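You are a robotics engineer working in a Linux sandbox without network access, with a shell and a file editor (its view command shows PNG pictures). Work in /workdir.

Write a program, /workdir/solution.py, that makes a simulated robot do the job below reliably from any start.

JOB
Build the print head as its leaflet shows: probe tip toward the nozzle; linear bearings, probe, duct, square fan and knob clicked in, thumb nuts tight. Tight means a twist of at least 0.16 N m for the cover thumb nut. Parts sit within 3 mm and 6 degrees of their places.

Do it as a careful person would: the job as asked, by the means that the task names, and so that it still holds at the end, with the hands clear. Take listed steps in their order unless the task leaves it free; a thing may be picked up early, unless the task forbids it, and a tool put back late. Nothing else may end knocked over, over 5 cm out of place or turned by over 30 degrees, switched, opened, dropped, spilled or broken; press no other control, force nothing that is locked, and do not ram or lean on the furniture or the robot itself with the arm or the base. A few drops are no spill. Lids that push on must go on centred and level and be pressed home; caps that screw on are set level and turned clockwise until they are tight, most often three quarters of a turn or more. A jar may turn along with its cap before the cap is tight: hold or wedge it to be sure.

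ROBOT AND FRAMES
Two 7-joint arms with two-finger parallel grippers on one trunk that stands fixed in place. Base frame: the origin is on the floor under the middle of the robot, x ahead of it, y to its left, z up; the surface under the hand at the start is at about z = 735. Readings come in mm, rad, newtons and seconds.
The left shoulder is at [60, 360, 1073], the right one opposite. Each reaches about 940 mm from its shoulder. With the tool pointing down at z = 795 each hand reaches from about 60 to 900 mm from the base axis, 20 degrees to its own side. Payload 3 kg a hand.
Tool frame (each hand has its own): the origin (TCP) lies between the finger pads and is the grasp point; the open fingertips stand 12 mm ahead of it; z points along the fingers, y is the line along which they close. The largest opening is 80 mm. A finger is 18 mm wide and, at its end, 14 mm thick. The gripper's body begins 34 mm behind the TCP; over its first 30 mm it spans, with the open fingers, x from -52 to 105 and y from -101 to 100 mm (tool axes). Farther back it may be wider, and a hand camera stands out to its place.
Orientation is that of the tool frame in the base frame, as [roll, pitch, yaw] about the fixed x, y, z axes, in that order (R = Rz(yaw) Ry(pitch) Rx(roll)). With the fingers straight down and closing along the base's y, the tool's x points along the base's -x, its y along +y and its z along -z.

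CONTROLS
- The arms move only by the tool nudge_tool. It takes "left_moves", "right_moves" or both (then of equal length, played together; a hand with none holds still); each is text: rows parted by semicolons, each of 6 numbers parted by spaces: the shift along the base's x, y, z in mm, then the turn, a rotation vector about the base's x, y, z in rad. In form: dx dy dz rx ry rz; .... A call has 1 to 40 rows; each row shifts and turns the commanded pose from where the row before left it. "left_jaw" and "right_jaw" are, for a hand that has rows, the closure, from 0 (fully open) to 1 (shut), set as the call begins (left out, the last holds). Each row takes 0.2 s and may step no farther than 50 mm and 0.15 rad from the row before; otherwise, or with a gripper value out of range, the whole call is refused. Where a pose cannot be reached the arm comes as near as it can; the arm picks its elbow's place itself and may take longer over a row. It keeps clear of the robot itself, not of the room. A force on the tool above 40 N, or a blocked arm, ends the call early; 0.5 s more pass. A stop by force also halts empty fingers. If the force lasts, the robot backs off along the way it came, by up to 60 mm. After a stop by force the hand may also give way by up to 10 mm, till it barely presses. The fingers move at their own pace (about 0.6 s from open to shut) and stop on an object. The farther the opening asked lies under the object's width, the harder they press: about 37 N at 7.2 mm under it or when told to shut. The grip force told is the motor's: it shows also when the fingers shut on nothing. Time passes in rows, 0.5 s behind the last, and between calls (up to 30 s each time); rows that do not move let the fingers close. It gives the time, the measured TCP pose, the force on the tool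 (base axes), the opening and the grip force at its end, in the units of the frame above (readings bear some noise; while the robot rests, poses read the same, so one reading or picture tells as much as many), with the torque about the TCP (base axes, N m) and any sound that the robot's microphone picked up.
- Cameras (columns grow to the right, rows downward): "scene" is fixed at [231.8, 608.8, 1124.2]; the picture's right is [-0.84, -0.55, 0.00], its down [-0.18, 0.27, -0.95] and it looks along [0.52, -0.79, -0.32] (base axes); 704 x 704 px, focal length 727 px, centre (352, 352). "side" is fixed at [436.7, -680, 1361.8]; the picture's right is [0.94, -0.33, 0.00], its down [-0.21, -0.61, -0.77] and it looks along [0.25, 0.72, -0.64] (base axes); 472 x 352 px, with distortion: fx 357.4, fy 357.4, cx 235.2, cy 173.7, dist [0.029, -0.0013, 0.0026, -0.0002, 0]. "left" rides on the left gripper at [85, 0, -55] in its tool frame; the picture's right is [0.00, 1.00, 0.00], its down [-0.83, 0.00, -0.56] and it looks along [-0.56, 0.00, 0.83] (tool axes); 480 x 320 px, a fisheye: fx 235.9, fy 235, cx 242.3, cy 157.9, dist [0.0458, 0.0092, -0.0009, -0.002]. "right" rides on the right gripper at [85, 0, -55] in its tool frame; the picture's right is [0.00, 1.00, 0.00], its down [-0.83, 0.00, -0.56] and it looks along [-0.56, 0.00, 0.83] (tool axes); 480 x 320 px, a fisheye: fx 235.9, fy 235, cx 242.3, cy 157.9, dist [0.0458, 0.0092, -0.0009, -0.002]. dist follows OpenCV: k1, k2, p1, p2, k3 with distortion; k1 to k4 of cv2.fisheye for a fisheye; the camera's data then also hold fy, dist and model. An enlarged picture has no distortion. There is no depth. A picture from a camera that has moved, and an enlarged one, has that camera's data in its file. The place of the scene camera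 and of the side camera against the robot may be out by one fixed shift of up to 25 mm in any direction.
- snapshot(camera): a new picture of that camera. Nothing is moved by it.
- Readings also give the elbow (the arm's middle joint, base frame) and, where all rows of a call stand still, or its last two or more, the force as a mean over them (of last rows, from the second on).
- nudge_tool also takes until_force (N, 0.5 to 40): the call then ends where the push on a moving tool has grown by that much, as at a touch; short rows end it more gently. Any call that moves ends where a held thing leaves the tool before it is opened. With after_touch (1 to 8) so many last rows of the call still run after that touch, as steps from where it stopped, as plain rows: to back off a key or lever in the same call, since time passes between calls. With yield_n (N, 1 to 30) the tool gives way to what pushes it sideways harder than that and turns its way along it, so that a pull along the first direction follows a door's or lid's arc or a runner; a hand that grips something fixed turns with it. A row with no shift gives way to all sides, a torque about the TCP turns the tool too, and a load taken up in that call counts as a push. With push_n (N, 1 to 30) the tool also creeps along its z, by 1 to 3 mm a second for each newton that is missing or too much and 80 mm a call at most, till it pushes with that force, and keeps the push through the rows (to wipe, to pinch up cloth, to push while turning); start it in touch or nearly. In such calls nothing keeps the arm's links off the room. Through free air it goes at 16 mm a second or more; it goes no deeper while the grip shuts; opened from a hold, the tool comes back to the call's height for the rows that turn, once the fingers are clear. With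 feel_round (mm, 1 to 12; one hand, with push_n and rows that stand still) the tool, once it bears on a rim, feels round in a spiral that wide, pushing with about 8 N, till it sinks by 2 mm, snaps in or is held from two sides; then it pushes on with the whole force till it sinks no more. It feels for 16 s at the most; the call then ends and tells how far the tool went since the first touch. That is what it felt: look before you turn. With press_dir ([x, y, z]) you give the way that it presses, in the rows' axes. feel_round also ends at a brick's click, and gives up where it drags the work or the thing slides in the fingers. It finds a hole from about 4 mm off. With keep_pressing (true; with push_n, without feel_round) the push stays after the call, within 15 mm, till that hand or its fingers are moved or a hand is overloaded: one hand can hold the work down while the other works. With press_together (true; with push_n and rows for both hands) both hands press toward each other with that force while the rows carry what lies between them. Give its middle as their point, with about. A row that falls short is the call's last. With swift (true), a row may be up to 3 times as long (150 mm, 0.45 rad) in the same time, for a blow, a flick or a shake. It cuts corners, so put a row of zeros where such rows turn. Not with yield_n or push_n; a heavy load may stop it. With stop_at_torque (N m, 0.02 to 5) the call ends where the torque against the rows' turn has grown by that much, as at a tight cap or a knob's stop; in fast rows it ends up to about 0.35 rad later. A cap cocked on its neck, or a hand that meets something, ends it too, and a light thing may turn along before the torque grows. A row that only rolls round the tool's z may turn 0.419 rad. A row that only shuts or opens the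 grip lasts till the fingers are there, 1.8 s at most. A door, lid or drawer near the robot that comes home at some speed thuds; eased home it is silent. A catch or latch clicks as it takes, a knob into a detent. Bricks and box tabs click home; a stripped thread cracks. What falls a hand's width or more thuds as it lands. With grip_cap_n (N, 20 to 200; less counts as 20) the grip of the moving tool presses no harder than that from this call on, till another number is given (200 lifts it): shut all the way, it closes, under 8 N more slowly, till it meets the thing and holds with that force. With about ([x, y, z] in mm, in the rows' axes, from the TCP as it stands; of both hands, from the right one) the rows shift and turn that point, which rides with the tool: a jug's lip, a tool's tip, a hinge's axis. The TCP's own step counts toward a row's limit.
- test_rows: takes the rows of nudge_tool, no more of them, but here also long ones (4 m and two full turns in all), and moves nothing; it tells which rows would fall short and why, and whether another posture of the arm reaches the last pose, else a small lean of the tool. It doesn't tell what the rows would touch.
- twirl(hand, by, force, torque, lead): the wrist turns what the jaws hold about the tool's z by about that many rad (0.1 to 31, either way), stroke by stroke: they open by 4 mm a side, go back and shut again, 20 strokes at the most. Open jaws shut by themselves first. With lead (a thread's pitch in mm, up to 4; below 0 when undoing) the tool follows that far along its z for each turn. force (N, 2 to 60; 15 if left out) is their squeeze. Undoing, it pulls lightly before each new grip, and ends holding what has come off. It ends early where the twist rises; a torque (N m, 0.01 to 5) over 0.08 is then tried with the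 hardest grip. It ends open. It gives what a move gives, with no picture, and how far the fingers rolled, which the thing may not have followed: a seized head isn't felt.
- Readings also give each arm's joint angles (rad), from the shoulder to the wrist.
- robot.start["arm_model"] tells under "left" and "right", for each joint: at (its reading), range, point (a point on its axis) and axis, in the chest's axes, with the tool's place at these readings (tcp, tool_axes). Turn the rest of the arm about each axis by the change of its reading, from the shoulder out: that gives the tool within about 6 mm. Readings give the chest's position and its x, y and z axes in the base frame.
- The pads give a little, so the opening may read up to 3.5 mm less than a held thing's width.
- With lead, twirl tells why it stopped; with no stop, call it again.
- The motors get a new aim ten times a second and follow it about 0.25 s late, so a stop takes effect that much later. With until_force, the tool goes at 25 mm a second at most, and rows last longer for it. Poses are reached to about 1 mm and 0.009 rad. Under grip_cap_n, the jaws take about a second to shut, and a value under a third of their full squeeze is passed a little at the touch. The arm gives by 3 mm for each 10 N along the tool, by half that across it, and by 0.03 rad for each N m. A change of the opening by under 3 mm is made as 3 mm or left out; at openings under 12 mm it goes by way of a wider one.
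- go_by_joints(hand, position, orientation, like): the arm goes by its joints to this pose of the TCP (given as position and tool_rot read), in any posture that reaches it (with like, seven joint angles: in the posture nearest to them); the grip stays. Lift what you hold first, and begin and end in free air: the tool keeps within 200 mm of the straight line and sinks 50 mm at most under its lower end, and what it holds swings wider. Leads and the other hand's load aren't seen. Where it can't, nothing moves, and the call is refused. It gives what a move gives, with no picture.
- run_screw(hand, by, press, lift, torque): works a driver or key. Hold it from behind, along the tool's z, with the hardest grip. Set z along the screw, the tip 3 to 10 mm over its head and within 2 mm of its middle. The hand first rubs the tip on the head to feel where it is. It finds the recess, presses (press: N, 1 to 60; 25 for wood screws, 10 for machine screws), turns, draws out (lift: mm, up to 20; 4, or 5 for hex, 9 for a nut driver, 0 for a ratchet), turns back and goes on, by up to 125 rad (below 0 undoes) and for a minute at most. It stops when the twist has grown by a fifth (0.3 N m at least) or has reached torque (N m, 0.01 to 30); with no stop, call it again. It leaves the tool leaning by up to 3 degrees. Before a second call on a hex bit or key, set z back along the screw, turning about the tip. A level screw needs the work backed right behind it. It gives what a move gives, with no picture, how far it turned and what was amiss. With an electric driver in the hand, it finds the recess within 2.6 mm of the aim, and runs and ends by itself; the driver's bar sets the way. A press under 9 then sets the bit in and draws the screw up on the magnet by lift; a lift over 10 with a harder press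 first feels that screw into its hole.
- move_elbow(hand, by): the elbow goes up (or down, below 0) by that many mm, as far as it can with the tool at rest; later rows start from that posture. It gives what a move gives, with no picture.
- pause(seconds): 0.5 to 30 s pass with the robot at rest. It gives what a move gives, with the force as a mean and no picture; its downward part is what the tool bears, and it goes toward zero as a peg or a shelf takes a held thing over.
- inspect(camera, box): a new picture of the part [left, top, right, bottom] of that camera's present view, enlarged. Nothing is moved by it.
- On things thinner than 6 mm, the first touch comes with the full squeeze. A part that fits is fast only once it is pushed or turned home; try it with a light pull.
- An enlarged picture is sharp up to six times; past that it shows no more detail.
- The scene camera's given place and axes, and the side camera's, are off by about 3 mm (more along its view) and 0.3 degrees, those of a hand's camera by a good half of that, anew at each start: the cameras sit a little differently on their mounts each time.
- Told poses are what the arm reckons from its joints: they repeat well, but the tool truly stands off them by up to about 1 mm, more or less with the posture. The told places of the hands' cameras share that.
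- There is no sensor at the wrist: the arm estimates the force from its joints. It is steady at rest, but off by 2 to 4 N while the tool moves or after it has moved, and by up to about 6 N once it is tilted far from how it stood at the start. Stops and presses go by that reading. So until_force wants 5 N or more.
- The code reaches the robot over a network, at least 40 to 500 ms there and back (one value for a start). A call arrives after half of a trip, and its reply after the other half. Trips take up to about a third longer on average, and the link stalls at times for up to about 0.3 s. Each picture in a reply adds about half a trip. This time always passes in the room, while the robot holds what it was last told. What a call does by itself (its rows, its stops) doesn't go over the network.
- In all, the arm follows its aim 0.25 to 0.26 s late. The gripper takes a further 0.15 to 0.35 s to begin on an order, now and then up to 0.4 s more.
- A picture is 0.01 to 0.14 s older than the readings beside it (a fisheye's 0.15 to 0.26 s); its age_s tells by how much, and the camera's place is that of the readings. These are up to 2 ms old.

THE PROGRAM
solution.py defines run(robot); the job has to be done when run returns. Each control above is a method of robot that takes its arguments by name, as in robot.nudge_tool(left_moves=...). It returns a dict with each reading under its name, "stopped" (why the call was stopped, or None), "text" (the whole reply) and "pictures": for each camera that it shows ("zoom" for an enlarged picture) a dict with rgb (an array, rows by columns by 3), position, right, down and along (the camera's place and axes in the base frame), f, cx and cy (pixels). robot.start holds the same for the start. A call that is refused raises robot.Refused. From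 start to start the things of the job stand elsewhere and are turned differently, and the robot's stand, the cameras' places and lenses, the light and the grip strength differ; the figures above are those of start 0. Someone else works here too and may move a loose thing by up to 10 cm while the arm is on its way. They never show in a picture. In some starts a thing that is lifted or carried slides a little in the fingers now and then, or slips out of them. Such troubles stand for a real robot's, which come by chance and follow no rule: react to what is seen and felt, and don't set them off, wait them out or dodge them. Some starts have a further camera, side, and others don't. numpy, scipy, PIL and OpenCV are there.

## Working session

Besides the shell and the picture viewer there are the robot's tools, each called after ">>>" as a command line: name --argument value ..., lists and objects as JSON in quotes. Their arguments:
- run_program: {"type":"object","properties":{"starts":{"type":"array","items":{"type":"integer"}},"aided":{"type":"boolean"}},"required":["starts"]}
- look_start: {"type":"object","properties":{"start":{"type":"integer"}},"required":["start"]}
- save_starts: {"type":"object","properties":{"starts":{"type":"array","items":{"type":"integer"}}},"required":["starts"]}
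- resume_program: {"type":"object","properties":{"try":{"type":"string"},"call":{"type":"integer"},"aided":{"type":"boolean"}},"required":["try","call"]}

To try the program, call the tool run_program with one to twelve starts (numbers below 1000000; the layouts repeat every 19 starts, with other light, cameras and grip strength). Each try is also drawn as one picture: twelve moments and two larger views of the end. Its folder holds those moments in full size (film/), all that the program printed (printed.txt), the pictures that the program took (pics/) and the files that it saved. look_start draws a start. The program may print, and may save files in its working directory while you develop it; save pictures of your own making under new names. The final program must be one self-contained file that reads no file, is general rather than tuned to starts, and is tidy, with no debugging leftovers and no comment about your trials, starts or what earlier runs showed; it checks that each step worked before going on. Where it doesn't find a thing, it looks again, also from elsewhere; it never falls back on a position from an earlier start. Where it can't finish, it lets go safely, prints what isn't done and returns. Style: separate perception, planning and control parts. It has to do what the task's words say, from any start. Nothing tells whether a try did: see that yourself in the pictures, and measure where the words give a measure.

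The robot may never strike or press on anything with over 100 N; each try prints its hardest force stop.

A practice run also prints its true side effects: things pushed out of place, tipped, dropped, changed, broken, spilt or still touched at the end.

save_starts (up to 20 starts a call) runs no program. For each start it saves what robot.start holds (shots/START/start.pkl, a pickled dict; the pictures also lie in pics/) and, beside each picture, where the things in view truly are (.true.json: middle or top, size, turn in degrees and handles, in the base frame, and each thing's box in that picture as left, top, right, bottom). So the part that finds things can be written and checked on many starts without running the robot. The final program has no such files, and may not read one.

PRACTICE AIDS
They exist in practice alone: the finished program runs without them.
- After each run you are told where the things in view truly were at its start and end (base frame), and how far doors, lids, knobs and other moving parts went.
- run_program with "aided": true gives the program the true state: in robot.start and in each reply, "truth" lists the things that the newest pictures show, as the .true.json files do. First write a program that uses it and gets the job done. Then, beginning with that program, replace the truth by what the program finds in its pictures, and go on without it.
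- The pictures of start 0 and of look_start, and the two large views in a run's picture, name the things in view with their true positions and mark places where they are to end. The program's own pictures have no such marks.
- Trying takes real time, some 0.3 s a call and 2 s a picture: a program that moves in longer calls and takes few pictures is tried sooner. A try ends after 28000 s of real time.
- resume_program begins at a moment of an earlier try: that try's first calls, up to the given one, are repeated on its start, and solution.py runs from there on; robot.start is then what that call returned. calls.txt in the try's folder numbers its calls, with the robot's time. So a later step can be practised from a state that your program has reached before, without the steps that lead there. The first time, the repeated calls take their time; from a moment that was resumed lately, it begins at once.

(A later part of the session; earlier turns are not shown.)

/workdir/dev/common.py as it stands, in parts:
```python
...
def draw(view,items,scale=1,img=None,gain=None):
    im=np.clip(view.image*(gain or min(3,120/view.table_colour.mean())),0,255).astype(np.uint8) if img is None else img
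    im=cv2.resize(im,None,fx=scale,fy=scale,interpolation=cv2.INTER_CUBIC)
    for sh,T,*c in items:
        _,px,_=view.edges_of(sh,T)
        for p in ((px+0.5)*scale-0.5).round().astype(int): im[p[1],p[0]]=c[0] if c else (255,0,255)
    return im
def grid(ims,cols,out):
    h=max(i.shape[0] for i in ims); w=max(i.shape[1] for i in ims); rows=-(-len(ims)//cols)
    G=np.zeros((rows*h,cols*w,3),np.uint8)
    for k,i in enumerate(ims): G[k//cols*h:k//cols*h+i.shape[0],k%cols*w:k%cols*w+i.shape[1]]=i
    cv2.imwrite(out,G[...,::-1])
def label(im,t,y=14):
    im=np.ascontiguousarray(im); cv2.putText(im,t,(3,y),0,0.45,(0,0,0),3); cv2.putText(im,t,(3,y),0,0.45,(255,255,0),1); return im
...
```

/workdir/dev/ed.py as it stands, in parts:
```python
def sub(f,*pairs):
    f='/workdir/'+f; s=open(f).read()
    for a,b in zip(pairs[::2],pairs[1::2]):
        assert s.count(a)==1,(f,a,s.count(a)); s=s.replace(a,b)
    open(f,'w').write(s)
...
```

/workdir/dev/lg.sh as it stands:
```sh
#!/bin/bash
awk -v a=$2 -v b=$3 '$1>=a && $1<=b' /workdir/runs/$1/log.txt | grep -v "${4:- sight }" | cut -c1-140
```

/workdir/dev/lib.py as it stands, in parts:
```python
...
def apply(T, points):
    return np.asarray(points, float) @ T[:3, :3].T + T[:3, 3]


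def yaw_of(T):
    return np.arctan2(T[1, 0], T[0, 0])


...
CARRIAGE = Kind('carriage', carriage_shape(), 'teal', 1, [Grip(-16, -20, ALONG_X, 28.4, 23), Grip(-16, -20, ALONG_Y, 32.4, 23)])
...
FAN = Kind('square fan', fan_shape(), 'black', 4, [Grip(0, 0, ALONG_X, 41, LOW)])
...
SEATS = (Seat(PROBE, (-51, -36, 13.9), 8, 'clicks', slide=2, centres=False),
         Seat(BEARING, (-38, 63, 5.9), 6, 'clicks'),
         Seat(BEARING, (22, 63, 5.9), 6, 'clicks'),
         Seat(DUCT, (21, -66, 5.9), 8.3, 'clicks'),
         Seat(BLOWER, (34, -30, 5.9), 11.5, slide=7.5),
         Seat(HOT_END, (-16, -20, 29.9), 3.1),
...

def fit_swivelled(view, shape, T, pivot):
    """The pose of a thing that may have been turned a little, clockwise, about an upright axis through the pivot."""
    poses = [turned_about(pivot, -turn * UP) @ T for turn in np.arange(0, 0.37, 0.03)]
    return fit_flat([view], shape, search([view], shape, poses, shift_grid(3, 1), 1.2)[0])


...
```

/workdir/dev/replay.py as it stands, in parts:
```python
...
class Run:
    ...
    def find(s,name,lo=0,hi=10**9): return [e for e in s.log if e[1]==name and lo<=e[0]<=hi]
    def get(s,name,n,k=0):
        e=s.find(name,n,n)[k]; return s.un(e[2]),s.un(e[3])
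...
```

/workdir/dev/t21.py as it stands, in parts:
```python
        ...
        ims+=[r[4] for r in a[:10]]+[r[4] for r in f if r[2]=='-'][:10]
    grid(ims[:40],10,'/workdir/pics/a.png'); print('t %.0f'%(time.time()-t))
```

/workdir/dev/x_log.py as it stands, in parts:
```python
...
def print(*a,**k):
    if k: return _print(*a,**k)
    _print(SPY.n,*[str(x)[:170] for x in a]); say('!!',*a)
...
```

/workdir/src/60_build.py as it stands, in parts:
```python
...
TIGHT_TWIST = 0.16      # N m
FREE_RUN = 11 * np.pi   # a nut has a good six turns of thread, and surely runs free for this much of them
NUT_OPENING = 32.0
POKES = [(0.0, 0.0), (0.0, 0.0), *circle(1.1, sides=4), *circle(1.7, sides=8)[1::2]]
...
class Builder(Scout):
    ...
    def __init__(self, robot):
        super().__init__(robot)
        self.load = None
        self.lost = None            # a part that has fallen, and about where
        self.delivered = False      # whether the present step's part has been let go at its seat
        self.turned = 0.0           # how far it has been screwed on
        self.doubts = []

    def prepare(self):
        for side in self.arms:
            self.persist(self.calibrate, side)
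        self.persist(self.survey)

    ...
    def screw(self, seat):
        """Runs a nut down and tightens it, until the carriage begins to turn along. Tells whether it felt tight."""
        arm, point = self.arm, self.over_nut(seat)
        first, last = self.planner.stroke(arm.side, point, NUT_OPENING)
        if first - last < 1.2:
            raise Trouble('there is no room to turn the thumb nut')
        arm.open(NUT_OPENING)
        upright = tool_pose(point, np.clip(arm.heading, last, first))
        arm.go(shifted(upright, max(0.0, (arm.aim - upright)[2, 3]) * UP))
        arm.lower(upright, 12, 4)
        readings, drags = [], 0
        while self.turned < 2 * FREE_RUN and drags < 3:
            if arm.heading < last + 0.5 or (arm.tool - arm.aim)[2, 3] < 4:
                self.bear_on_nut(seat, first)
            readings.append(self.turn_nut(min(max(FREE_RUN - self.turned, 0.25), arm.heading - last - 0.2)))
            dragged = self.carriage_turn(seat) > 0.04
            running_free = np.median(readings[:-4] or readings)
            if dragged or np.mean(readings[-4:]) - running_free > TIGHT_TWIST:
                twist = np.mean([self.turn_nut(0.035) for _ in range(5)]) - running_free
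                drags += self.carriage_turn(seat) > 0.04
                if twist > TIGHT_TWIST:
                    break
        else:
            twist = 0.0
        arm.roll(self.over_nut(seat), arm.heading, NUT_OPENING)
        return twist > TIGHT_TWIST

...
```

>>> run_program --starts '[72,76,77,80,81,82,83,84,85,86,87,88]'

```text
start 72: the program ran to its end; ended at 959 s after 626 calls; force stops 0; side effects: none; picture: runs/035_start72/film.png
truly, at the start (base frame, mm): head carriage middle [521.0, 14.0, 767.0], turned -87.0 degrees; extruder motor middle [466.0, 241.0, 763.0], turned -61.0 degrees; extruder body middle [564.0, 188.0, 744.0], turned 170.0 degrees; drive gear middle [372.0, 5.0, 742.0], turned 87.0 degrees; idler wheel middle [405.0, 116.0, 740.0], turned -88.0 degrees; extruder cover middle [369.0, 228.0, 738.0], turned 8.0 degrees; hot end middle [548.0, -202.0, 743.0], turned -22.0 degrees; round blower middle [575.0, -316.0, 742.0], turned 136.0 degrees; cover thumb nut middle [384.0, 54.0, 741.0], turned 63.0 degrees; cover thumb nut middle [355.0, 142.0, 741.0], turned -33.0 degrees; feed knob middle [703.0, 24.0, 740.0], turned -157.0 degrees; square fan middle [614.0, -198.0, 740.0], turned -112.0 degrees; air duct middle [466.0, -162.0, 746.0], turned -89.0 degrees; bed probe middle [525.0, -100.0, 741.0], turned -127.0 degrees; linear bearing middle [523.0, 132.0, 742.0], turned 18.0 degrees; linear bearing middle [381.0, -304.0, 742.0], turned 100.0 degrees
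truly, at the end (base frame, mm): head carriage middle [537.0, 1.0, 767.0], turned -92.0 degrees; extruder motor middle [559.0, 8.0, 769.0], turned -2.0 degrees; extruder body middle [560.0, 9.0, 774.0], turned -92.0 degrees; drive gear middle [559.0, 8.0, 774.0], turned 135.0 degrees; idler wheel middle [560.0, 26.0, 776.0], turned -10.0 degrees; extruder cover middle [559.0, 8.0, 786.0], turned 88.0 degrees; hot end middle [504.0, 18.0, 773.0], turned -92.0 degrees; round blower middle [505.0, -33.0, 748.0], turned -92.0 degrees; cover thumb nut middle [561.0, 50.0, 798.0], turned 26.0 degrees; cover thumb nut middle [558.0, -33.0, 796.0], turned 39.0 degrees; feed knob middle [559.0, 8.0, 796.0], turned 131.0 degrees; square fan middle [518.0, 18.0, 787.0], turned 178.0 degrees; air duct middle [470.0, -9.0, 753.0], turned -92.0 degrees; bed probe middle [503.0, 54.0, 755.0], turned -91.0 degrees; linear bearing middle [601.0, 37.0, 748.0], turned 88.0 degrees; linear bearing middle [599.0, -23.0, 748.0], turned 88.0 degrees
147 Trying again: the bearing slid in the fingers
168 Trying again: the bearing did not go in as it was held
626 The print head is built.
real 1732 cpu 107

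start 76: the program ran to its end; ended at 1075 s after 662 calls; force stops 0; side effects: none; picture: runs/035_start76/film.png
truly, at the start (base frame, mm): head carriage middle [772.0, -65.0, 767.0], turned -89.0 degrees; extruder motor middle [667.0, 136.0, 763.0], turned -132.0 degrees; extruder body middle [540.0, 48.0, 744.0], turned 159.0 degrees; drive gear middle [651.0, 78.0, 742.0], turned 97.0 degrees; idler wheel middle [573.0, 120.0, 740.0], turned 176.0 degrees; extruder cover middle [802.0, 244.0, 738.0], turned 32.0 degrees; hot end middle [536.0, -344.0, 743.0], turned -14.0 degrees; round blower middle [720.0, -280.0, 742.0], turned 45.0 degrees; cover thumb nut middle [651.0, -151.0, 741.0], turned 43.0 degrees; cover thumb nut middle [647.0, 243.0, 741.0], turned 88.0 degrees; feed knob middle [732.0, 81.0, 740.0], turned 45.0 degrees; square fan middle [716.0, -190.0, 740.0], turned 3.0 degrees; air duct middle [623.0, -67.0, 746.0], turned -85.0 degrees; bed probe middle [614.0, -318.0, 741.0], turned 33.0 degrees; linear bearing middle [625.0, -2.0, 742.0], turned -132.0 degrees; linear bearing middle [501.0, -62.0, 742.0], turned -1.0 degrees
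truly, at the end (base frame, mm): head carriage middle [687.0, -36.0, 767.0], turned -127.0 degrees; extruder motor middle [709.0, -43.0, 769.0], turned -127.0 degrees; extruder body middle [709.0, -43.0, 774.0], turned -128.0 degrees; drive gear middle [709.0, -43.0, 774.0], turned 40.0 degrees; idler wheel middle [719.0, -29.0, 776.0], turned -152.0 degrees; extruder cover middle [709.0, -42.0, 786.0], turned -128.0 degrees; hot end middle [670.0, -3.0, 773.0], turned -127.0 degrees; round blower middle [641.0, -45.0, 748.0], turned -127.0 degrees; cover thumb nut middle [684.0, -76.0, 796.0], turned -35.0 degrees; cover thumb nut middle [734.0, -9.0, 796.0], turned 111.0 degrees; feed knob middle [709.0, -43.0, 796.0], turned 109.0 degrees; square fan middle [680.0, -11.0, 787.0], turned 53.0 degrees; air duct middle [626.0, -6.0, 753.0], turned -127.0 degrees; bed probe middle [689.0, 27.0, 755.0], turned -127.0 degrees; linear bearing middle [760.0, -43.0, 748.0], turned -127.0 degrees; linear bearing middle [724.0, -91.0, 748.0], turned 53.0 degrees
662 The print head is built.
real 2000 cpu 100

start 77: the program ran to its end; ended at 1495 s after 737 calls; force stops 0; side effects: none; picture: runs/035_start77/film.png
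truly, at the start (base frame, mm): head carriage middle [554.0, 3.0, 767.0], turned -166.0 degrees; extruder motor middle [562.0, 244.0, 763.0], turned 95.0 degrees; extruder body middle [725.0, 222.0, 744.0], turned 79.0 degrees; drive gear middle [675.0, -88.0, 742.0], turned -151.0 degrees; idler wheel middle [401.0, 45.0, 740.0], turned -19.0 degrees; extruder cover middle [444.0, 239.0, 738.0], turned 77.0 degrees; hot end middle [683.0, 86.0, 743.0], turned 16.0 degrees; round blower middle [636.0, -209.0, 742.0], turned -4.0 degrees; cover thumb nut middle [528.0, -123.0, 741.0], turned -118.0 degrees; cover thumb nut middle [436.0, -54.0, 741.0], turned -180.0 degrees; feed knob middle [619.0, 186.0, 740.0], turned -78.0 degrees; square fan middle [737.0, -208.0, 740.0], turned -74.0 degrees; air duct middle [624.0, -124.0, 746.0], turned -65.0 degrees; bed probe middle [570.0, -300.0, 741.0], turned -56.0 degrees; linear bearing middle [591.0, 125.0, 742.0], turned 124.0 degrees; linear bearing middle [741.0, 3.0, 742.0], turned 92.0 degrees
truly, at the end (base frame, mm): head carriage middle [589.0, 20.0, 767.0], turned 174.0 degrees; extruder motor middle [595.0, -3.0, 769.0], turned 85.0 degrees; extruder body middle [595.0, -2.0, 774.0], turned 174.0 degrees; drive gear middle [595.0, -3.0, 774.0], turned 63.0 degrees; idler wheel middle [612.0, -4.0, 776.0], turned -165.0 degrees; extruder cover middle [595.0, -3.0, 786.0], turned -6.0 degrees; hot end middle [608.0, 52.0, 773.0], turned 175.0 degrees; round blower middle [557.0, 55.0, 748.0], turned 175.0 degrees; cover thumb nut middle [553.0, 1.0, 796.0], turned -163.0 degrees; cover thumb nut middle [636.0, -7.0, 796.0], turned 75.0 degrees; feed knob middle [595.0, -3.0, 796.0], turned -134.0 degrees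; square fan middle [607.0, 38.0, 787.0], turned -6.0 degrees; air duct middle [582.0, 87.0, 753.0], turned 175.0 degrees; bed probe middle [643.0, 51.0, 755.0], turned 174.0 degrees; linear bearing middle [561.0, -40.0, 748.0], turned 174.0 degrees; linear bearing middle [621.0, -46.0, 748.0], turned -6.0 degrees
292 Trying again: the hot end did not go in as it was held
737 The print head is built.
real 2639 cpu 144

start 80: the program ran to its end; ended at 1389 s after 720 calls; force stops 0; side effects: none; picture: runs/035_start80/film.png
truly, at the start (base frame, mm): head carriage middle [484.0, -4.0, 767.0], turned -93.0 degrees; extruder motor middle [507.0, 172.0, 763.0], turned 69.0 degrees; extruder body middle [516.0, 261.0, 744.0], turned 164.0 degrees; drive gear middle [560.0, 123.0, 742.0], turned 178.0 degrees; idler wheel middle [354.0, 19.0, 740.0], turned 5.0 degrees; extruder cover middle [378.0, 221.0, 738.0], turned -46.0 degrees; hot end middle [622.0, -9.0, 743.0], turned 104.0 degrees; round blower middle [583.0, -194.0, 742.0], turned 97.0 degrees; cover thumb nut middle [607.0, 188.0, 741.0], turned 125.0 degrees; cover thumb nut middle [603.0, 77.0, 741.0], turned 120.0 degrees; feed knob middle [362.0, -314.0, 740.0], turned 47.0 degrees; square fan middle [504.0, -288.0, 740.0], turned 157.0 degrees; air duct middle [444.0, -146.0, 746.0], turned -62.0 degrees; bed probe middle [341.0, -84.0, 741.0], turned -109.0 degrees; linear bearing middle [298.0, -254.0, 742.0], turned -5.0 degrees; linear bearing middle [303.0, 30.0, 742.0], turned -54.0 degrees
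truly, at the end (base frame, mm): head carriage middle [507.0, -20.0, 767.0], turned -104.0 degrees; extruder motor middle [531.0, -17.0, 769.0], turned 76.0 degrees; extruder body middle [530.0, -17.0, 774.0], turned -104.0 degrees; drive gear middle [531.0, -17.0, 774.0], turned 144.0 degrees; idler wheel middle [534.0, -1.0, 776.0], turned 80.0 degrees; extruder cover middle [530.0, -17.0, 786.0], turned -104.0 degrees; hot end middle [479.0, 4.0, 773.0], turned -104.0 degrees; round blower middle [468.0, -46.0, 748.0], turned -104.0 degrees; cover thumb nut middle [541.0, 23.0, 796.0], turned 19.0 degrees; cover thumb nut middle [520.0, -58.0, 796.0], turned 117.0 degrees; feed knob middle [531.0, -17.0, 796.0], turned -96.0 degrees; square fan middle [492.0, 1.0, 787.0], turned -104.0 degrees; air duct middle [440.0, -16.0, 753.0], turned -104.0 degrees; bed probe middle [485.0, 39.0, 755.0], turned -104.0 degrees; linear bearing middle [563.0, -57.0, 748.0], turned -104.0 degrees; linear bearing middle [578.0, 1.0, 748.0], turned 76.0 degrees
105 Trying again: the bearing is not where it was seen
151 Trying again: the bearing lay too cramped to be held properly
356 Trying again: the idler wheel slid in the fingers
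720 The print head is built.
real 2544 cpu 119

start 81: the program ran to its end; ended at 1069 s after 631 calls; force stops 0; side effects: none; picture: runs/035_start81/film.png
truly, at the start (base frame, mm): head carriage middle [542.0, 83.0, 767.0], turned -99.0 degrees; extruder motor middle [629.0, 269.0, 763.0], turned 138.0 degrees; extruder body middle [535.0, 238.0, 744.0], turned 107.0 degrees; drive gear middle [367.0, -10.0, 742.0], turned 65.0 degrees; idler wheel middle [641.0, -26.0, 740.0], turned -12.0 degrees; extruder cover middle [413.0, 294.0, 738.0], turned -60.0 degrees; hot end middle [507.0, -46.0, 743.0], turned 53.0 degrees; round blower middle [615.0, -80.0, 742.0], turned -83.0 degrees; cover thumb nut middle [388.0, 159.0, 741.0], turned 94.0 degrees; cover thumb nut middle [395.0, 36.0, 741.0], turned -117.0 degrees; feed knob middle [347.0, 132.0, 740.0], turned 97.0 degrees; square fan middle [559.0, -235.0, 740.0], turned 172.0 degrees; air duct middle [501.0, -114.0, 746.0], turned -70.0 degrees; bed probe middle [507.0, -196.0, 741.0], turned -177.0 degrees; linear bearing middle [633.0, -142.0, 742.0], turned 70.0 degrees; linear bearing middle [335.0, -60.0, 742.0], turned -25.0 degrees
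truly, at the end (base frame, mm): head carriage middle [560.0, 77.0, 767.0], turned -112.0 degrees; extruder motor middle [584.0, 76.0, 769.0], turned 68.0 degrees; extruder body middle [584.0, 76.0, 774.0], turned -112.0 degrees; drive gear middle [583.0, 76.0, 774.0], turned 133.0 degrees; idler wheel middle [590.0, 92.0, 776.0], turned 75.0 degrees; extruder cover middle [583.0, 76.0, 786.0], turned 68.0 degrees; hot end middle [535.0, 104.0, 773.0], turned -112.0 degrees; round blower middle [518.0, 56.0, 748.0], turned -112.0 degrees; cover thumb nut middle [568.0, 37.0, 796.0], turned -9.0 degrees; cover thumb nut middle [599.0, 115.0, 796.0], turned -101.0 degrees; feed knob middle [584.0, 76.0, 796.0], turned -34.0 degrees; square fan middle [547.0, 99.0, 787.0], turned -112.0 degrees; air duct middle [494.0, 89.0, 753.0], turned -112.0 degrees; bed probe middle [545.0, 137.0, 755.0], turned -111.0 degrees; linear bearing middle [632.0, 89.0, 748.0], turned -112.0 degrees; linear bearing middle [610.0, 33.0, 748.0], turned -112.0 degrees
631 The print head is built.
real 2071 cpu 92

start 82: the program ran to its end; ended at 2509 s after 1686 calls; force stops 0; side effects: none; picture: runs/035_start82/film.png
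truly, at the start (base frame, mm): head carriage middle [596.0, -30.0, 767.0], turned 108.0 degrees; extruder motor middle [401.0, 284.0, 763.0], turned 152.0 degrees; extruder body middle [502.0, 293.0, 744.0], turned 96.0 degrees; drive gear middle [387.0, 139.0, 742.0], turned -90.0 degrees; idler wheel middle [434.0, 79.0, 740.0], turned 5.0 degrees; extruder cover middle [632.0, 158.0, 738.0], turned -28.0 degrees; hot end middle [752.0, -239.0, 743.0], turned 37.0 degrees; round blower middle [383.0, -22.0, 742.0], turned -102.0 degrees; cover thumb nut middle [589.0, 297.0, 741.0], turned 49.0 degrees; cover thumb nut middle [455.0, 192.0, 741.0], turned -27.0 degrees; feed knob middle [359.0, 63.0, 740.0], turned 175.0 degrees; square fan middle [500.0, -246.0, 740.0], turned -70.0 degrees; air duct middle [460.0, -72.0, 746.0], turned -89.0 degrees; bed probe middle [675.0, -294.0, 741.0], turned -29.0 degrees; linear bearing middle [536.0, 85.0, 742.0], turned 81.0 degrees; linear bearing middle [456.0, 130.0, 742.0], turned 24.0 degrees
truly, at the end (base frame, mm): head carriage middle [632.0, -46.0, 767.0], turned 99.0 degrees; extruder motor middle [612.0, -58.0, 769.0], turned 9.0 degrees; extruder body middle [612.0, -58.0, 774.0], turned 99.0 degrees; drive gear middle [612.0, -58.0, 774.0], turned -13.0 degrees; idler wheel middle [614.0, -74.0, 776.0], turned 113.0 degrees; extruder cover middle [612.0, -57.0, 786.0], turned -81.0 degrees; hot end middle [667.0, -57.0, 773.0], turned 99.0 degrees; round blower middle [658.0, -7.0, 748.0], turned 99.0 degrees; cover thumb nut middle [605.0, -16.0, 796.0], turned 44.0 degrees; cover thumb nut middle [618.0, -99.0, 796.0], turned 113.0 degrees; feed knob middle [612.0, -58.0, 796.0], turned -118.0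 degrees; square fan middle [655.0, -59.0, 787.0], turned -81.0 degrees; air duct middle [695.0, -23.0, 753.0], turned 99.0 degrees; bed probe middle [676.0, -91.0, 755.0], turned 99.0 degrees; linear bearing middle [567.0, -34.0, 748.0], turned -81.0 degrees; linear bearing middle [576.0, -94.0, 748.0], turned -81.0 degrees
204 Trying again: the hot end lay too cramped to be held properly
709 Trying again: the square fan did not go in as it was held
757 Trying again: the square fan is not in its seat
864 Trying again: no square fan was found
939 Trying again: no square fan was found
1013 Trying again: no square fan was found
1087 Trying again: no square fan was found
1161 Trying again: no square fan was found
1235 Trying again: no square fan was found
1309 Trying again: no square fan was found
1383 Trying again: no square fan was found
1458 Trying again: no square fan was found
1534 Trying again: no square fan was found
1609 Trying again: no square fan was found
1684 Gave up: no square fan was found
1686 Not mounted: square fan
real 3333 cpu 320

start 83: the program ran to its end; ended at 1222 s after 710 calls; force stops 0; side effects: none; picture: runs/035_start83/film.png
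truly, at the start (base frame, mm): head carriage middle [480.0, -29.0, 767.0], turned 5.0 degrees; extruder motor middle [641.0, 36.0, 763.0], turned 63.0 degrees; extruder body middle [700.0, 138.0, 744.0], turned -121.0 degrees; drive gear middle [654.0, -24.0, 742.0], turned -126.0 degrees; idler wheel middle [596.0, -259.0, 740.0], turned -28.0 degrees; extruder cover middle [423.0, 143.0, 738.0], turned -48.0 degrees; hot end middle [447.0, -417.0, 743.0], turned 6.0 degrees; round blower middle [441.0, -291.0, 742.0], turned -79.0 degrees; cover thumb nut middle [601.0, -53.0, 741.0], turned 171.0 degrees; cover thumb nut middle [346.0, 105.0, 741.0], turned -29.0 degrees; feed knob middle [476.0, -142.0, 740.0], turned -179.0 degrees; square fan middle [514.0, -217.0, 740.0], turned -54.0 degrees; air duct middle [334.0, -147.0, 746.0], turned -111.0 degrees; bed probe middle [304.0, -56.0, 741.0], turned 1.0 degrees; linear bearing middle [283.0, -345.0, 742.0], turned 88.0 degrees; linear bearing middle [432.0, -361.0, 742.0], turned 177.0 degrees
truly, at the end (base frame, mm): head carriage middle [494.0, -36.0, 767.0], turned -3.0 degrees; extruder motor middle [487.0, -13.0, 769.0], turned 87.0 degrees; extruder body middle [487.0, -14.0, 774.0], turned -3.0 degrees; drive gear middle [487.0, -13.0, 774.0], turned -153.0 degrees; idler wheel middle [470.0, -13.0, 776.0], turned 4.0 degrees; extruder cover middle [487.0, -14.0, 786.0], turned 177.0 degrees; hot end middle [476.0, -68.0, 773.0], turned -4.0 degrees; round blower middle [527.0, -70.0, 748.0], turned -3.0 degrees; cover thumb nut middle [529.0, -16.0, 796.0], turned 69.0 degrees; cover thumb nut middle [445.0, -11.0, 796.0], turned -32.0 degrees; feed knob middle [487.0, -13.0, 796.0], turned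 128.0 degrees; square fan middle [476.0, -55.0, 787.0], turned -3.0 degrees; air duct middle [503.0, -103.0, 753.0], turned -4.0 degrees; bed probe middle [441.0, -69.0, 755.0], turned -3.0 degrees; linear bearing middle [459.0, 29.0, 748.0], turned 177.0 degrees; linear bearing middle [519.0, 25.0, 748.0], turned 177.0 degrees
270 Trying again: the left hand stopped in row 6 (left hand): the held thing left the tool; the commanded pose is now the measured one
304 Trying again: the extruder body did not go in as it was held
378 Trying again: the right hand stopped in row 10 (right hand): the held thing left the tool; the commanded pose is now the measured one
710 The print head is built.
real 2265 cpu 220

start 84: the program ran to its end; ended at 1011 s after 650 calls; force stops 0; side effects: none; picture: runs/035_start84/film.png
truly, at the start (base frame, mm): head carriage middle [492.0, 32.0, 767.0], turned 6.0 degrees; extruder motor middle [667.0, 165.0, 763.0], turned -27.0 degrees; extruder body middle [530.0, 231.0, 744.0], turned -141.0 degrees; drive gear middle [377.0, 263.0, 742.0], turned 9.0 degrees; idler wheel middle [411.0, 170.0, 740.0], turned 147.0 degrees; extruder cover middle [332.0, -6.0, 738.0], turned -38.0 degrees; hot end middle [575.0, -181.0, 743.0], turned -165.0 degrees; round blower middle [550.0, -296.0, 742.0], turned 45.0 degrees; cover thumb nut middle [448.0, 268.0, 741.0], turned 119.0 degrees; cover thumb nut middle [382.0, -79.0, 741.0], turned 166.0 degrees; feed knob middle [298.0, -215.0, 740.0], turned -56.0 degrees; square fan middle [389.0, -324.0, 740.0], turned -143.0 degrees; air duct middle [476.0, -186.0, 746.0], turned -88.0 degrees; bed probe middle [285.0, -154.0, 741.0], turned 125.0 degrees; linear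 bearing middle [676.0, -121.0, 742.0], turned 143.0 degrees; linear bearing middle [474.0, -347.0, 742.0], turned 147.0 degrees
truly, at the end (base frame, mm): head carriage middle [508.0, 24.0, 767.0], turned -12.0 degrees; extruder motor middle [505.0, 48.0, 769.0], turned 78.0 degrees; extruder body middle [504.0, 48.0, 774.0], turned -12.0 degrees; drive gear middle [505.0, 48.0, 774.0], turned 7.0 degrees; idler wheel middle [488.0, 51.0, 776.0], turned 89.0 degrees; extruder cover middle [505.0, 48.0, 786.0], turned 168.0 degrees; hot end middle [485.0, -5.0, 773.0], turned -12.0 degrees; round blower middle [535.0, -13.0, 748.0], turned -12.0 degrees; cover thumb nut middle [546.0, 39.0, 796.0], turned 2.0 degrees; cover thumb nut middle [464.0, 56.0, 796.0], turned 79.0 degrees; feed knob middle [505.0, 48.0, 796.0], turned 50.0 degrees; square fan middle [488.0, 8.0, 787.0], turned 168.0 degrees; air duct middle [507.0, -43.0, 753.0], turned -11.0 degrees; bed probe middle [451.0, -1.0, 755.0], turned -12.0 degrees; linear bearing middle [542.0, 82.0, 748.0], turned 168.0 degrees; linear bearing middle [484.0, 94.0, 748.0], turned 168.0 degrees
90 Trying again: the probe slid in the fingers
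130 Trying again: something is in the way over the bearing
650 The print head is built.
real 1961 cpu 91

start 85: the program ran to its end; ended at 1132 s after 658 calls; force stops 0; side effects: none; picture: runs/035_start85/film.png
truly, at the start (base frame, mm): head carriage middle [530.0, -11.0, 767.0], turned -66.0 degrees; extruder motor middle [644.0, -148.0, 763.0], turned -85.0 degrees; extruder body middle [603.0, 153.0, 744.0], turned 6.0 degrees; drive gear middle [477.0, 113.0, 742.0], turned -135.0 degrees; idler wheel middle [483.0, 165.0, 740.0], turned -141.0 degrees; extruder cover middle [398.0, 189.0, 738.0], turned -121.0 degrees; hot end middle [496.0, -177.0, 743.0], turned 18.0 degrees; round blower middle [526.0, -320.0, 742.0], turned 64.0 degrees; cover thumb nut middle [380.0, 74.0, 741.0], turned -1.0 degrees; cover thumb nut middle [460.0, -339.0, 741.0], turned -127.0 degrees; feed knob middle [327.0, 145.0, 740.0], turned -30.0 degrees; square fan middle [585.0, -222.0, 740.0], turned 178.0 degrees; air duct middle [431.0, -178.0, 746.0], turned -101.0 degrees; bed probe middle [497.0, -256.0, 741.0], turned 70.0 degrees; linear bearing middle [298.0, -92.0, 742.0], turned 50.0 degrees; linear bearing middle [392.0, -395.0, 742.0], turned -106.0 degrees
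truly, at the end (base frame, mm): head carriage middle [555.0, -5.0, 767.0], turned -87.0 degrees; extruder motor middle [577.0, 4.0, 769.0], turned 3.0 degrees; extruder body middle [577.0, 4.0, 774.0], turned -87.0 degrees; drive gear middle [577.0, 4.0, 774.0], turned 178.0 degrees; idler wheel middle [576.0, 20.0, 776.0], turned -92.0 degrees; extruder cover middle [577.0, 4.0, 786.0], turned -87.0 degrees; hot end middle [521.0, 8.0, 773.0], turned -87.0 degrees; round blower middle [526.0, -42.0, 748.0], turned -86.0 degrees; cover thumb nut middle [574.0, 46.0, 796.0], turned 41.0 degrees; cover thumb nut middle [579.0, -38.0, 796.0], turned -175.0 degrees; feed knob middle [577.0, 4.0, 796.0], turned 13.0 degrees; square fan middle [534.0, 10.0, 787.0], turned 93.0 degrees; air duct middle [490.0, -22.0, 753.0], turned -86.0 degrees; bed probe middle [516.0, 44.0, 755.0], turned -86.0 degrees; linear bearing middle [616.0, 37.0, 748.0], turned 93.0 degrees; linear bearing middle [619.0, -23.0, 748.0], turned -87.0 degrees
229 Trying again: the motor is not where it was seen
588 Trying again: the left hand stopped in row 17 (left hand): the held thing left the tool; the commanded pose is now the measured one
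658 The print head is built.
real 2110 cpu 114

start 86: the program ran to its end; ended at 1143 s after 620 calls; force stops 0; side effects: none; picture: runs/035_start86/film.png
truly, at the start (base frame, mm): head carriage middle [521.0, -99.0, 767.0], turned -93.0 degrees; extruder motor middle [593.0, -244.0, 763.0], turned -173.0 degrees; extruder body middle [415.0, 64.0, 744.0], turned -20.0 degrees; drive gear middle [387.0, -77.0, 742.0], turned -4.0 degrees; idler wheel middle [674.0, -8.0, 740.0], turned 165.0 degrees; extruder cover middle [600.0, 56.0, 738.0], turned -165.0 degrees; hot end middle [489.0, -355.0, 743.0], turned -166.0 degrees; round blower middle [415.0, -419.0, 742.0], turned -69.0 degrees; cover thumb nut middle [451.0, 162.0, 741.0], turned 138.0 degrees; cover thumb nut middle [378.0, 139.0, 741.0], turned 141.0 degrees; feed knob middle [665.0, -123.0, 740.0], turned 81.0 degrees; square fan middle [675.0, -297.0, 740.0], turned 151.0 degrees; air duct middle [470.0, -238.0, 746.0], turned -82.0 degrees; bed probe middle [356.0, -197.0, 741.0], turned -54.0 degrees; linear bearing middle [355.0, -110.0, 742.0], turned -97.0 degrees; linear bearing middle [554.0, -434.0, 742.0], turned -16.0 degrees
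truly, at the end (base frame, mm): head carriage middle [547.0, -93.0, 767.0], turned -104.0 degrees; extruder motor middle [571.0, -91.0, 769.0], turned 166.0 degrees; extruder body middle [570.0, -91.0, 774.0], turned -104.0 degrees; drive gear middle [571.0, -91.0, 774.0], turned 42.0 degrees; idler wheel middle [574.0, -74.0, 776.0], turned -140.0 degrees; extruder cover middle [571.0, -91.0, 786.0], turned 76.0 degrees; hot end middle [519.0, -70.0, 773.0], turned -104.0 degrees; round blower middle [509.0, -120.0, 748.0], turned -104.0 degrees; cover thumb nut middle [581.0, -50.0, 796.0], turned 146.0 degrees; cover thumb nut middle [561.0, -132.0, 796.0], turned -145.0 degrees; feed knob middle [571.0, -91.0, 796.0], turned -1.0 degrees; square fan middle [532.0, -73.0, 787.0], turned -14.0 degrees; air duct middle [480.0, -90.0, 753.0], turned -103.0 degrees; bed probe middle [525.0, -35.0, 755.0], turned -104.0 degrees; linear bearing middle [618.0, -71.0, 748.0], turned 75.0 degrees; linear bearing middle [603.0, -130.0, 748.0], turned 76.0 degrees
330 Trying again: the left hand stopped in row 1 (left hand): the held thing left the tool; the commanded pose is now the measured one
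620 The print head is built.
real 2223 cpu 111

start 87: the program ran to its end; ended at 1009 s after 669 calls; force stops 0; side effects: none; picture: runs/035_start87/film.png
truly, at the start (base frame, mm): head carriage middle [605.0, 84.0, 767.0], turned -1.0 degrees; extruder motor middle [451.0, 348.0, 763.0], turned -152.0 degrees; extruder body middle [558.0, 268.0, 744.0], turned -100.0 degrees; drive gear middle [376.0, 311.0, 742.0], turned -165.0 degrees; idler wheel middle [653.0, 258.0, 740.0], turned -170.0 degrees; extruder cover middle [460.0, 268.0, 738.0], turned 172.0 degrees; hot end middle [511.0, -93.0, 743.0], turned 179.0 degrees; round blower middle [370.0, 110.0, 742.0], turned -166.0 degrees; cover thumb nut middle [444.0, 117.0, 741.0], turned 26.0 degrees; cover thumb nut middle [361.0, 195.0, 741.0], turned 147.0 degrees; feed knob middle [418.0, 205.0, 740.0], turned 37.0 degrees; square fan middle [443.0, -197.0, 740.0], turned 5.0 degrees; air duct middle [494.0, 4.0, 746.0], turned -97.0 degrees; bed probe middle [434.0, 47.0, 741.0], turned 31.0 degrees; linear bearing middle [339.0, 265.0, 742.0], turned -164.0 degrees; linear bearing middle [369.0, 11.0, 742.0], turned -121.0 degrees
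truly, at the end (base frame, mm): head carriage middle [623.0, 69.0, 767.0], turned -6.0 degrees; extruder motor middle [618.0, 91.0, 769.0], turned -97.0 degrees; extruder body middle [618.0, 91.0, 774.0], turned -7.0 degrees; drive gear middle [618.0, 91.0, 774.0], turned -172.0 degrees; idler wheel middle [601.0, 93.0, 776.0], turned 144.0 degrees; extruder cover middle [618.0, 91.0, 786.0], turned 173.0 degrees; hot end middle [603.0, 37.0, 773.0], turned -7.0 degrees; round blower middle [654.0, 33.0, 748.0], turned -6.0 degrees; cover thumb nut middle [576.0, 96.0, 796.0], turned 36.0 degrees; cover thumb nut middle [659.0, 87.0, 796.0], turned 10.0 degrees; feed knob middle [618.0, 91.0, 796.0], turned 20.0 degrees; square fan middle [605.0, 50.0, 787.0], turned -96.0 degrees; air duct middle [628.0, 1.0, 753.0], turned -6.0 degrees; bed probe middle [568.0, 39.0, 755.0], turned -6.0 degrees; linear bearing middle [592.0, 135.0, 748.0], turned -6.0 degrees; linear bearing middle [652.0, 129.0, 748.0], turned 173.0 degrees
639 Trying again: the square fan slid in the fingers
669 The print head is built.
real 1977 cpu 94

start 88: the program ran to its end; ended at 1046 s after 645 calls; force stops 0; side effects: none; picture: runs/035_start88/film.png
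truly, at the start (base frame, mm): head carriage middle [600.0, 11.0, 767.0], turned -91.0 degrees; extruder motor middle [736.0, 175.0, 763.0], turned 72.0 degrees; extruder body middle [617.0, 229.0, 744.0], turned 42.0 degrees; drive gear middle [481.0, 196.0, 742.0], turned 107.0 degrees; idler wheel middle [406.0, 39.0, 740.0], turned -50.0 degrees; extruder cover middle [453.0, 267.0, 738.0], turned 139.0 degrees; hot end middle [593.0, -157.0, 743.0], turned 134.0 degrees; round blower middle [571.0, -255.0, 742.0], turned 144.0 degrees; cover thumb nut middle [488.0, 48.0, 741.0], turned -114.0 degrees; cover thumb nut middle [468.0, 136.0, 741.0], turned 12.0 degrees; feed knob middle [561.0, 113.0, 740.0], turned 35.0 degrees; square fan middle [741.0, -46.0, 740.0], turned 173.0 degrees; air duct middle [531.0, -143.0, 746.0], turned -126.0 degrees; bed probe middle [435.0, -283.0, 741.0], turned 0.0 degrees; linear bearing middle [667.0, -160.0, 742.0], turned -144.0 degrees; linear bearing middle [652.0, -279.0, 742.0], turned -4.0 degrees
truly, at the end (base frame, mm): head carriage middle [630.0, 17.0, 767.0], turned -110.0 degrees; extruder motor middle [654.0, 17.0, 769.0], turned 70.0 degrees; extruder body middle [654.0, 17.0, 774.0], turned -111.0 degrees; drive gear middle [654.0, 17.0, 774.0], turned 106.0 degrees; idler wheel middle [660.0, 33.0, 776.0], turned -115.0 degrees; extruder cover middle [654.0, 17.0, 786.0], turned 70.0 degrees; hot end middle [605.0, 43.0, 773.0], turned -110.0 degrees; round blower middle [589.0, -5.0, 748.0], turned -110.0 degrees; cover thumb nut middle [668.0, 56.0, 796.0], turned -172.0 degrees; cover thumb nut middle [639.0, -22.0, 796.0], turned -37.0 degrees; feed knob middle [654.0, 17.0, 796.0], turned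 27.0 degrees; square fan middle [617.0, 39.0, 787.0], turned 160.0 degrees; air duct middle [564.0, 28.0, 753.0], turned -111.0 degrees; bed probe middle [614.0, 77.0, 755.0], turned -110.0 degrees; linear bearing middle [703.0, 31.0, 748.0], turned -110.0 degrees; linear bearing middle [682.0, -25.0, 748.0], turned 70.0 degrees
198 Trying again: the hot end is not where it was seen
596 Trying again: the knob slid in the fingers
645 The print head is built.
real 2063 cpu 97
```

```bash
cd /workdir; cp -r src src_035; cd dev; awk '/mount ======== thumb/{f=1} /< screw/{if(f){print; exit}} f' ../runs/035_start72/log.txt | grep -v -E "sight |fit_held|fit_flat" | sed 's/fit_swivelled/sw/; s/< turn_nut//' | cut -c1-70 | tail -26; grep -A3 "< screw" ../runs/035_start72/log.txt | grep seated; python3 nuts3.py 035 2>&1 | tail -26 | cut -c5-
```

```text
403 > mount ======== thumb nut
403 > take thumb nut [384.   54.1 741.4] 0.86 v3 left g0 f0 lean 0.00 
408 lower 12 False [-0.1 -0.4 -0.2] []
409 fit_closely [-1.3 -0.  -0.2][0. 0. 0.] 0.38 0.76
410 lower 10 False [0.1 0.2 0.2] []
412 < take 21.4
422 lower 12 True [-0.2 -0.1 10.4] []
423 > screw 
426 lower 12 False [-0.4 -0.2 -0.3] []
431  5.00 -0.03 push 6.5
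432 sw [ 1.7  1.2 -0.5][ 0.   0.  -0.1] 0.89
437  10.00 0.23 push 6.7
438 sw [1.6 1.  0.1][ 0.   0.  -0.8] 0.86
443  15.00 0.17 push 6.3
444 sw [1.7 1.5 0.1][ 0.   0.  -0.7] 0.88
449  20.00 0.20 push 6.9
450 sw [ 1.8  0.8 -0.3][ 0.   0.  -0.9] 0.88
455  25.00 0.03 push 6.0
456 sw [ 1.6 -0.5  0.2][ 0.   0.  -0.4] 0.87
457  25.04 0.22 push 5.9
458  25.07 0.18 push 5.9
459  25.11 0.05 push 5.9
460  25.14 0.25 push 5.9
461  25.18 0.04 push 5.9
462 sw [-0.2 -0.5 -0.2][0.  0.  0.1] 0.88
463 < screw True
466 fit_seated [-0.2  0.1  1.1][ 1.5 -0.9 -0. ] 0.87
576 fit_seated [-0.4  0.4  0.4][-1.2  0.1  0. ] 0.81
1 n9 0.195 +- 0.084
start88 base  0.08 sd 0.08 n 6 twist 0.24 push 3.8 Fz  7.0 grip 27 net 38.89 turn 15
start85 base  0.03 sd 0.05 n 6 twist 0.18 push 4.1 Fz  5.5 grip 34 net 38.67 turn 18
start72 base  0.08 sd 0.09 n 5 twist 0.34 push 4.3 Fz  7.0 grip 28 net 38.69 turn 2
start80 base -0.05 sd 0.05 n 1 twist 0.23 push 4.5 Fz  9.5 grip 33 net 38.80 turn 6
start81 base -0.10 sd 0.05 n 5 twist 0.18 push 4.8 Fz 11.3 grip 32 net 38.98 turn 0
start85 base  0.08 sd 0.06 n 5 twist 0.28 push 4.8 Fz 11.5 grip 34 net 38.73 turn 0
start83 base -0.01 sd 0.09 n 6 twist 0.24 push 5.0 Fz 10.5 grip 38 net 38.84 turn 8
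start80 base -0.03 sd 0.06 n 5 twist 0.21 push 5.1 Fz 12.2 grip 33 net 38.73 turn 0
start82 base -0.07 sd 0.05 n 6 twist 0.26 push 5.1 Fz 10.6 grip 30 net 38.82 turn 9
start87 base -0.05 sd 0.06 n 5 twist 0.30 push 5.1 Fz 10.7 grip 35 net 38.98 turn 0
start81 base -0.08 sd 0.05 n 6 twist 0.26 push 5.4 Fz 11.1 grip 32 net 38.78 turn 12
start87 base  0.00 sd 0.05 n 5 twist 0.33 push 5.5 Fz 12.3 grip 35 net 38.45 turn 2
start88 base -0.18 sd 0.09 n 5 twist 0.22 push 5.6 Fz 10.6 grip 27 net 38.23 turn 0
start77 base -0.01 sd 0.08 n 6 twist 0.23 push 5.6 Fz 10.2 grip 28 net 38.51 turn 12
start83 base  0.07 sd 0.06 n 5 twist 0.40 push 5.7 Fz 13.0 grip 38 net 38.48 turn 0
start77 base -0.05 sd 0.07 n 6 twist 0.31 push 5.7 Fz  9.6 grip 28 net 38.38 turn 6
start72 base  0.13 sd 0.10 n 5 twist 0.01 push 5.9 Fz 10.5 grip 28 net 25.18 turn 0
start84 base -0.02 sd 0.06 n 6 twist 0.36 push 6.0 Fz 12.1 grip 42 net 38.74 turn 14
start76 base  0.02 sd 0.10 n 6 twist 0.18 push 6.3 Fz 11.3 grip 34 net 38.61 turn 7
start76 base -0.12 sd 0.08 n 6 twist 0.28 push 6.3 Fz 10.5 grip 34 net 38.65 turn 5
start86 base -0.04 sd 0.07 n 5 twist 0.41 push 6.5 Fz 14.3 grip 37 net 38.46 turn 1
start82 base -0.09 sd 0.06 n 5 twist 0.27 push 6.8 Fz 14.1 grip 30 net 38.23 turn 0
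start84 base  0.04 sd 0.06 n 5 twist 0.40 push 7.0 Fz 14.1 grip 42 net 38.48 turn 0
start86 base  0.02 sd 0.07 n 6 twist 0.31 push 7.0 Fz 12.2 grip 37 net 38.56 turn 10
2814547 0.11405642] [-0.44403084 40.51952173] 0.6064422959980632
```

```bash
cd /workdir/dev; ./lg.sh 035_start82 645 790 | grep -v -E "fit_held|strange" | cut -c1-100 | awk '!/fit_flat/ || NR<8 || $1>740'
```

```text
645 fit_flat [-0.1 -0.1 -0.4][ 0.  0. -0.] 0.80
648 lower 12 True [ 0.5  0.2 11.9] []
651 fit_flat [ 0.3 -0.   0.6][0.  0.  0.8] 0.78
656 lower 12 True [ 1.1  0.7 11.5] []
659 fit_flat [-0.3 -0.2  0.2][ 0.  0. -0.] 0.71
663 lower 12 True [ 1.1  0.4 11. ] []
666 fit_flat [-0.2 -0.1 -0.6][ 0.   0.  -0.2] 0.72
671 lower 12 True [ 0.3  0.4 11.7] []
679 lower 12 True [ 0.7  0.5 11.3] []
687 lower 12 True [ 0.7  0.6 11.3] []
695 lower 12 True [ 0.7  0.  11.7] []
701 lower 12 True [ 0.5  0.5 12.1] []
703 > lay_down [ 512.2 -164.7  735. ]
707 lower 8 True [ 0.2 -0.5  4.2] []
709 !! Trying again: the square fan did not go in as it was held
711 > mount ======== square fan
713 sight_carriage 0.82 [632.3 -46.8 735. ]
725 sight_fallen square fan 0.88 [ 512.5 -165.2  740.5] tilt 0
725 > take square fan [ 512.5 -165.2  740. ] 1.00 v2 right g0 f0 lean -0.15 play 14 cost 0.5
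729 lower 12 False [ 0.5  0.7 -0.4] []
730 fit_closely [ 0.  -0.  -0.3][-0. -0. -0.] 0.77 0.80
731 lower 10 False [ 0.8  0.2 -0.5] []
733 < take 40.3
743 lower 12 True [ 0.4 -0.4  6.7] ['snap']
747 fit_flat [ 0.3 -1.9 -1. ][0.  0.  0.4] 0.77
747 fit_seated [-1.3  1.1  1.9][-0.2 -0.1  0.9] 0.88
747 > press 
749 lower 32.0 True [ 0.7  0.6 17.5] ['snap']
749 < press ['snap']
752 fit_flat [ 1.3 -0.2 -0.6][ 0.   0.  -0.7] 0.88
752 fit_seated [-1.   1.7  2.2][-0.3  0.1  0.5] 0.86
752 > press 
754 lower 32.0 True [ 0.9  0.6 18.2] ['snap']
754 < press ['snap']
757 fit_flat [ 0.3 -0.7  0. ][0.  0.  0.1] 0.84
757 fit_seated [-0.9  1.9  2.2][-0.3  0.1  0.4] 0.89
757 !! Trying again: the square fan is not in its seat
759 > mount ======== square fan
762 sight_carriage 0.67 [632.3 -44.8 735. ]
775 sight_fallen square fan 0.46 [713.2 -43.7 759.1] tilt 134
781 sight_fallen square fan 0.39 [715.3 -50.5 770.9] tilt 113
787 sight_fallen square fan 0.50 [749.  -57.5 760.1] tilt 67
```

```bash
cd /workdir/dev; python3 - <<'E'
from ed import *
sub('src/60_build.py',
"FREE_RUN = 11 * np.pi   # a nut has a good six turns of thread, and surely runs free for this much of them\n",
"THREAD = 6.08 * 2 * np.pi       # how far a nut has to be turned at least\nFREE_RUN = 5.5 * 2 * np.pi      # and how far it surely runs free\n",
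"""            if dragged or np.mean(readings[-4:]) - running_free > TIGHT_TWIST:
""","""            stiff = np.mean(readings[-4:]) - running_free > TIGHT_TWIST
            if (dragged and self.turned > FREE_RUN) or (stiff and self.turned > THREAD):
""",
"            self.delivered = False\n            self.persist","            self.delivered, self.turned = False, 0.0\n            self.persist")
from replay import *
np.set_printoptions(precision=1,suppress=True,linewidth=200)
r=Run('035_start82'); ims=[]
for e in r.find('fit_flat',600,760): print(e[0],len(e[2][0]),e[3][:3,3],'%.1f'%np.degrees(yaw_of(e[3])),'seat',apply(e[3],SEATS[-1].place))
print([ (e[3][1][:3,3],e[3][2]) for e in r.find('calibrate')])
for n,k in ((645,'fit_flat'),(757,'fit_flat')):
    a,T=r.get(k,n); v=a[0][-1]; ims.append(label(draw(v,[(CARRIAGE.shape,T,(255,255,0))]),str(n)))
a,s=r.get('fit_seated',757); ims.append(draw(a[0][0],[(FAN.shape,a[2],(255,0,255)),(FAN.shape,s.pose,(0,255,255))]))
grid(ims,3,'/workdir/pics/a.png')
E
grep "> take square" ../runs/035_start82/log.txt | head -1; grep fit_held ../runs/035_start82/log.txt | awk '$1>620 && $1<660'
```

```text
603 1 [629.5 -49.3 735. ] 98.4 seat [651.6 -62.2 781.5]
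605 2 [629.5 -49.4 735.1] 98.3 seat [651.6 -62.3 781.6]
615 1 [629.6 -49.1 735.3] 98.3 seat [651.7 -62.1 781.8]
628 1 [630.  -47.7 735.4] 98.8 seat [652.2 -60.5 781.9]
630 2 [629.9 -47.7 735.4] 98.8 seat [652.2 -60.5 781.9]
637 1 [630.2 -46.9 735.2] 98.6 seat [652.4 -59.8 781.7]
645 1 [631.3 -46.  734.9] 99.5 seat [653.7 -58.5 781.4]
651 1 [631.3 -44.7 735.4] 101.2 seat [654.  -56.5 781.9]
659 1 [631.5 -45.9 735.6] 101.8 seat [654.3 -57.5 782.1]
666 1 [630.6 -44.1 735. ] 102.5 seat [653.6 -55.4 781.5]
674 1 [629.9 -43.7 735.3] 102.6 seat [652.9 -54.9 781.8]
682 1 [631.8 -45.9 735.2] 101.8 seat [654.6 -57.5 781.7]
690 1 [631.  -44.4 734.9] 102.0 seat [653.9 -55.9 781.4]
698 1 [632.1 -44.1 734.8] 101.6 seat [654.9 -55.8 781.3]
736 1 [631.6 -46.8 735.2] 98.3 seat [653.7 -59.7 781.7]
738 2 [630.3 -45.9 734.8] 99.3 seat [652.6 -58.5 781.3]
747 1 [631.1 -44.3 733.8] 98.5 seat [653.3 -57.2 780.3]
752 1 [633.2 -44.1 733.2] 99.0 seat [655.4 -56.7 779.7]
757 1 [633.8 -43.7 733.3] 99.1 seat [656.1 -56.3 779.8]
[(array([595.4, -30.5, 735.6]), 0.8730955719947815), (array([595.7, -29. , 735.3]), 0.9204475283622742)]
615 > take square fan [ 501.7 -245.7  740. ] 0.83 v3 right g0 f0 lean 0.00 play 14 cost 0.4
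627 fit_held [-0.   0.1 -0.3][ 0.1 -0.1  0.2] 0.85
631 fit_held [ 0.   0.1 -0.3][ 0.1 -0.1  0.3] 0.84
638 fit_held [ 0.   0.1 -0.3][ 0.1 -0.1  0.3] 0.86
646 fit_held [ 0.   0.1 -0.3][ 0.1 -0.1  0.3] 0.84
652 fit_held [ 0.   0.1 -0.3][ 0.1 -0.2  0.3] 0.85
```

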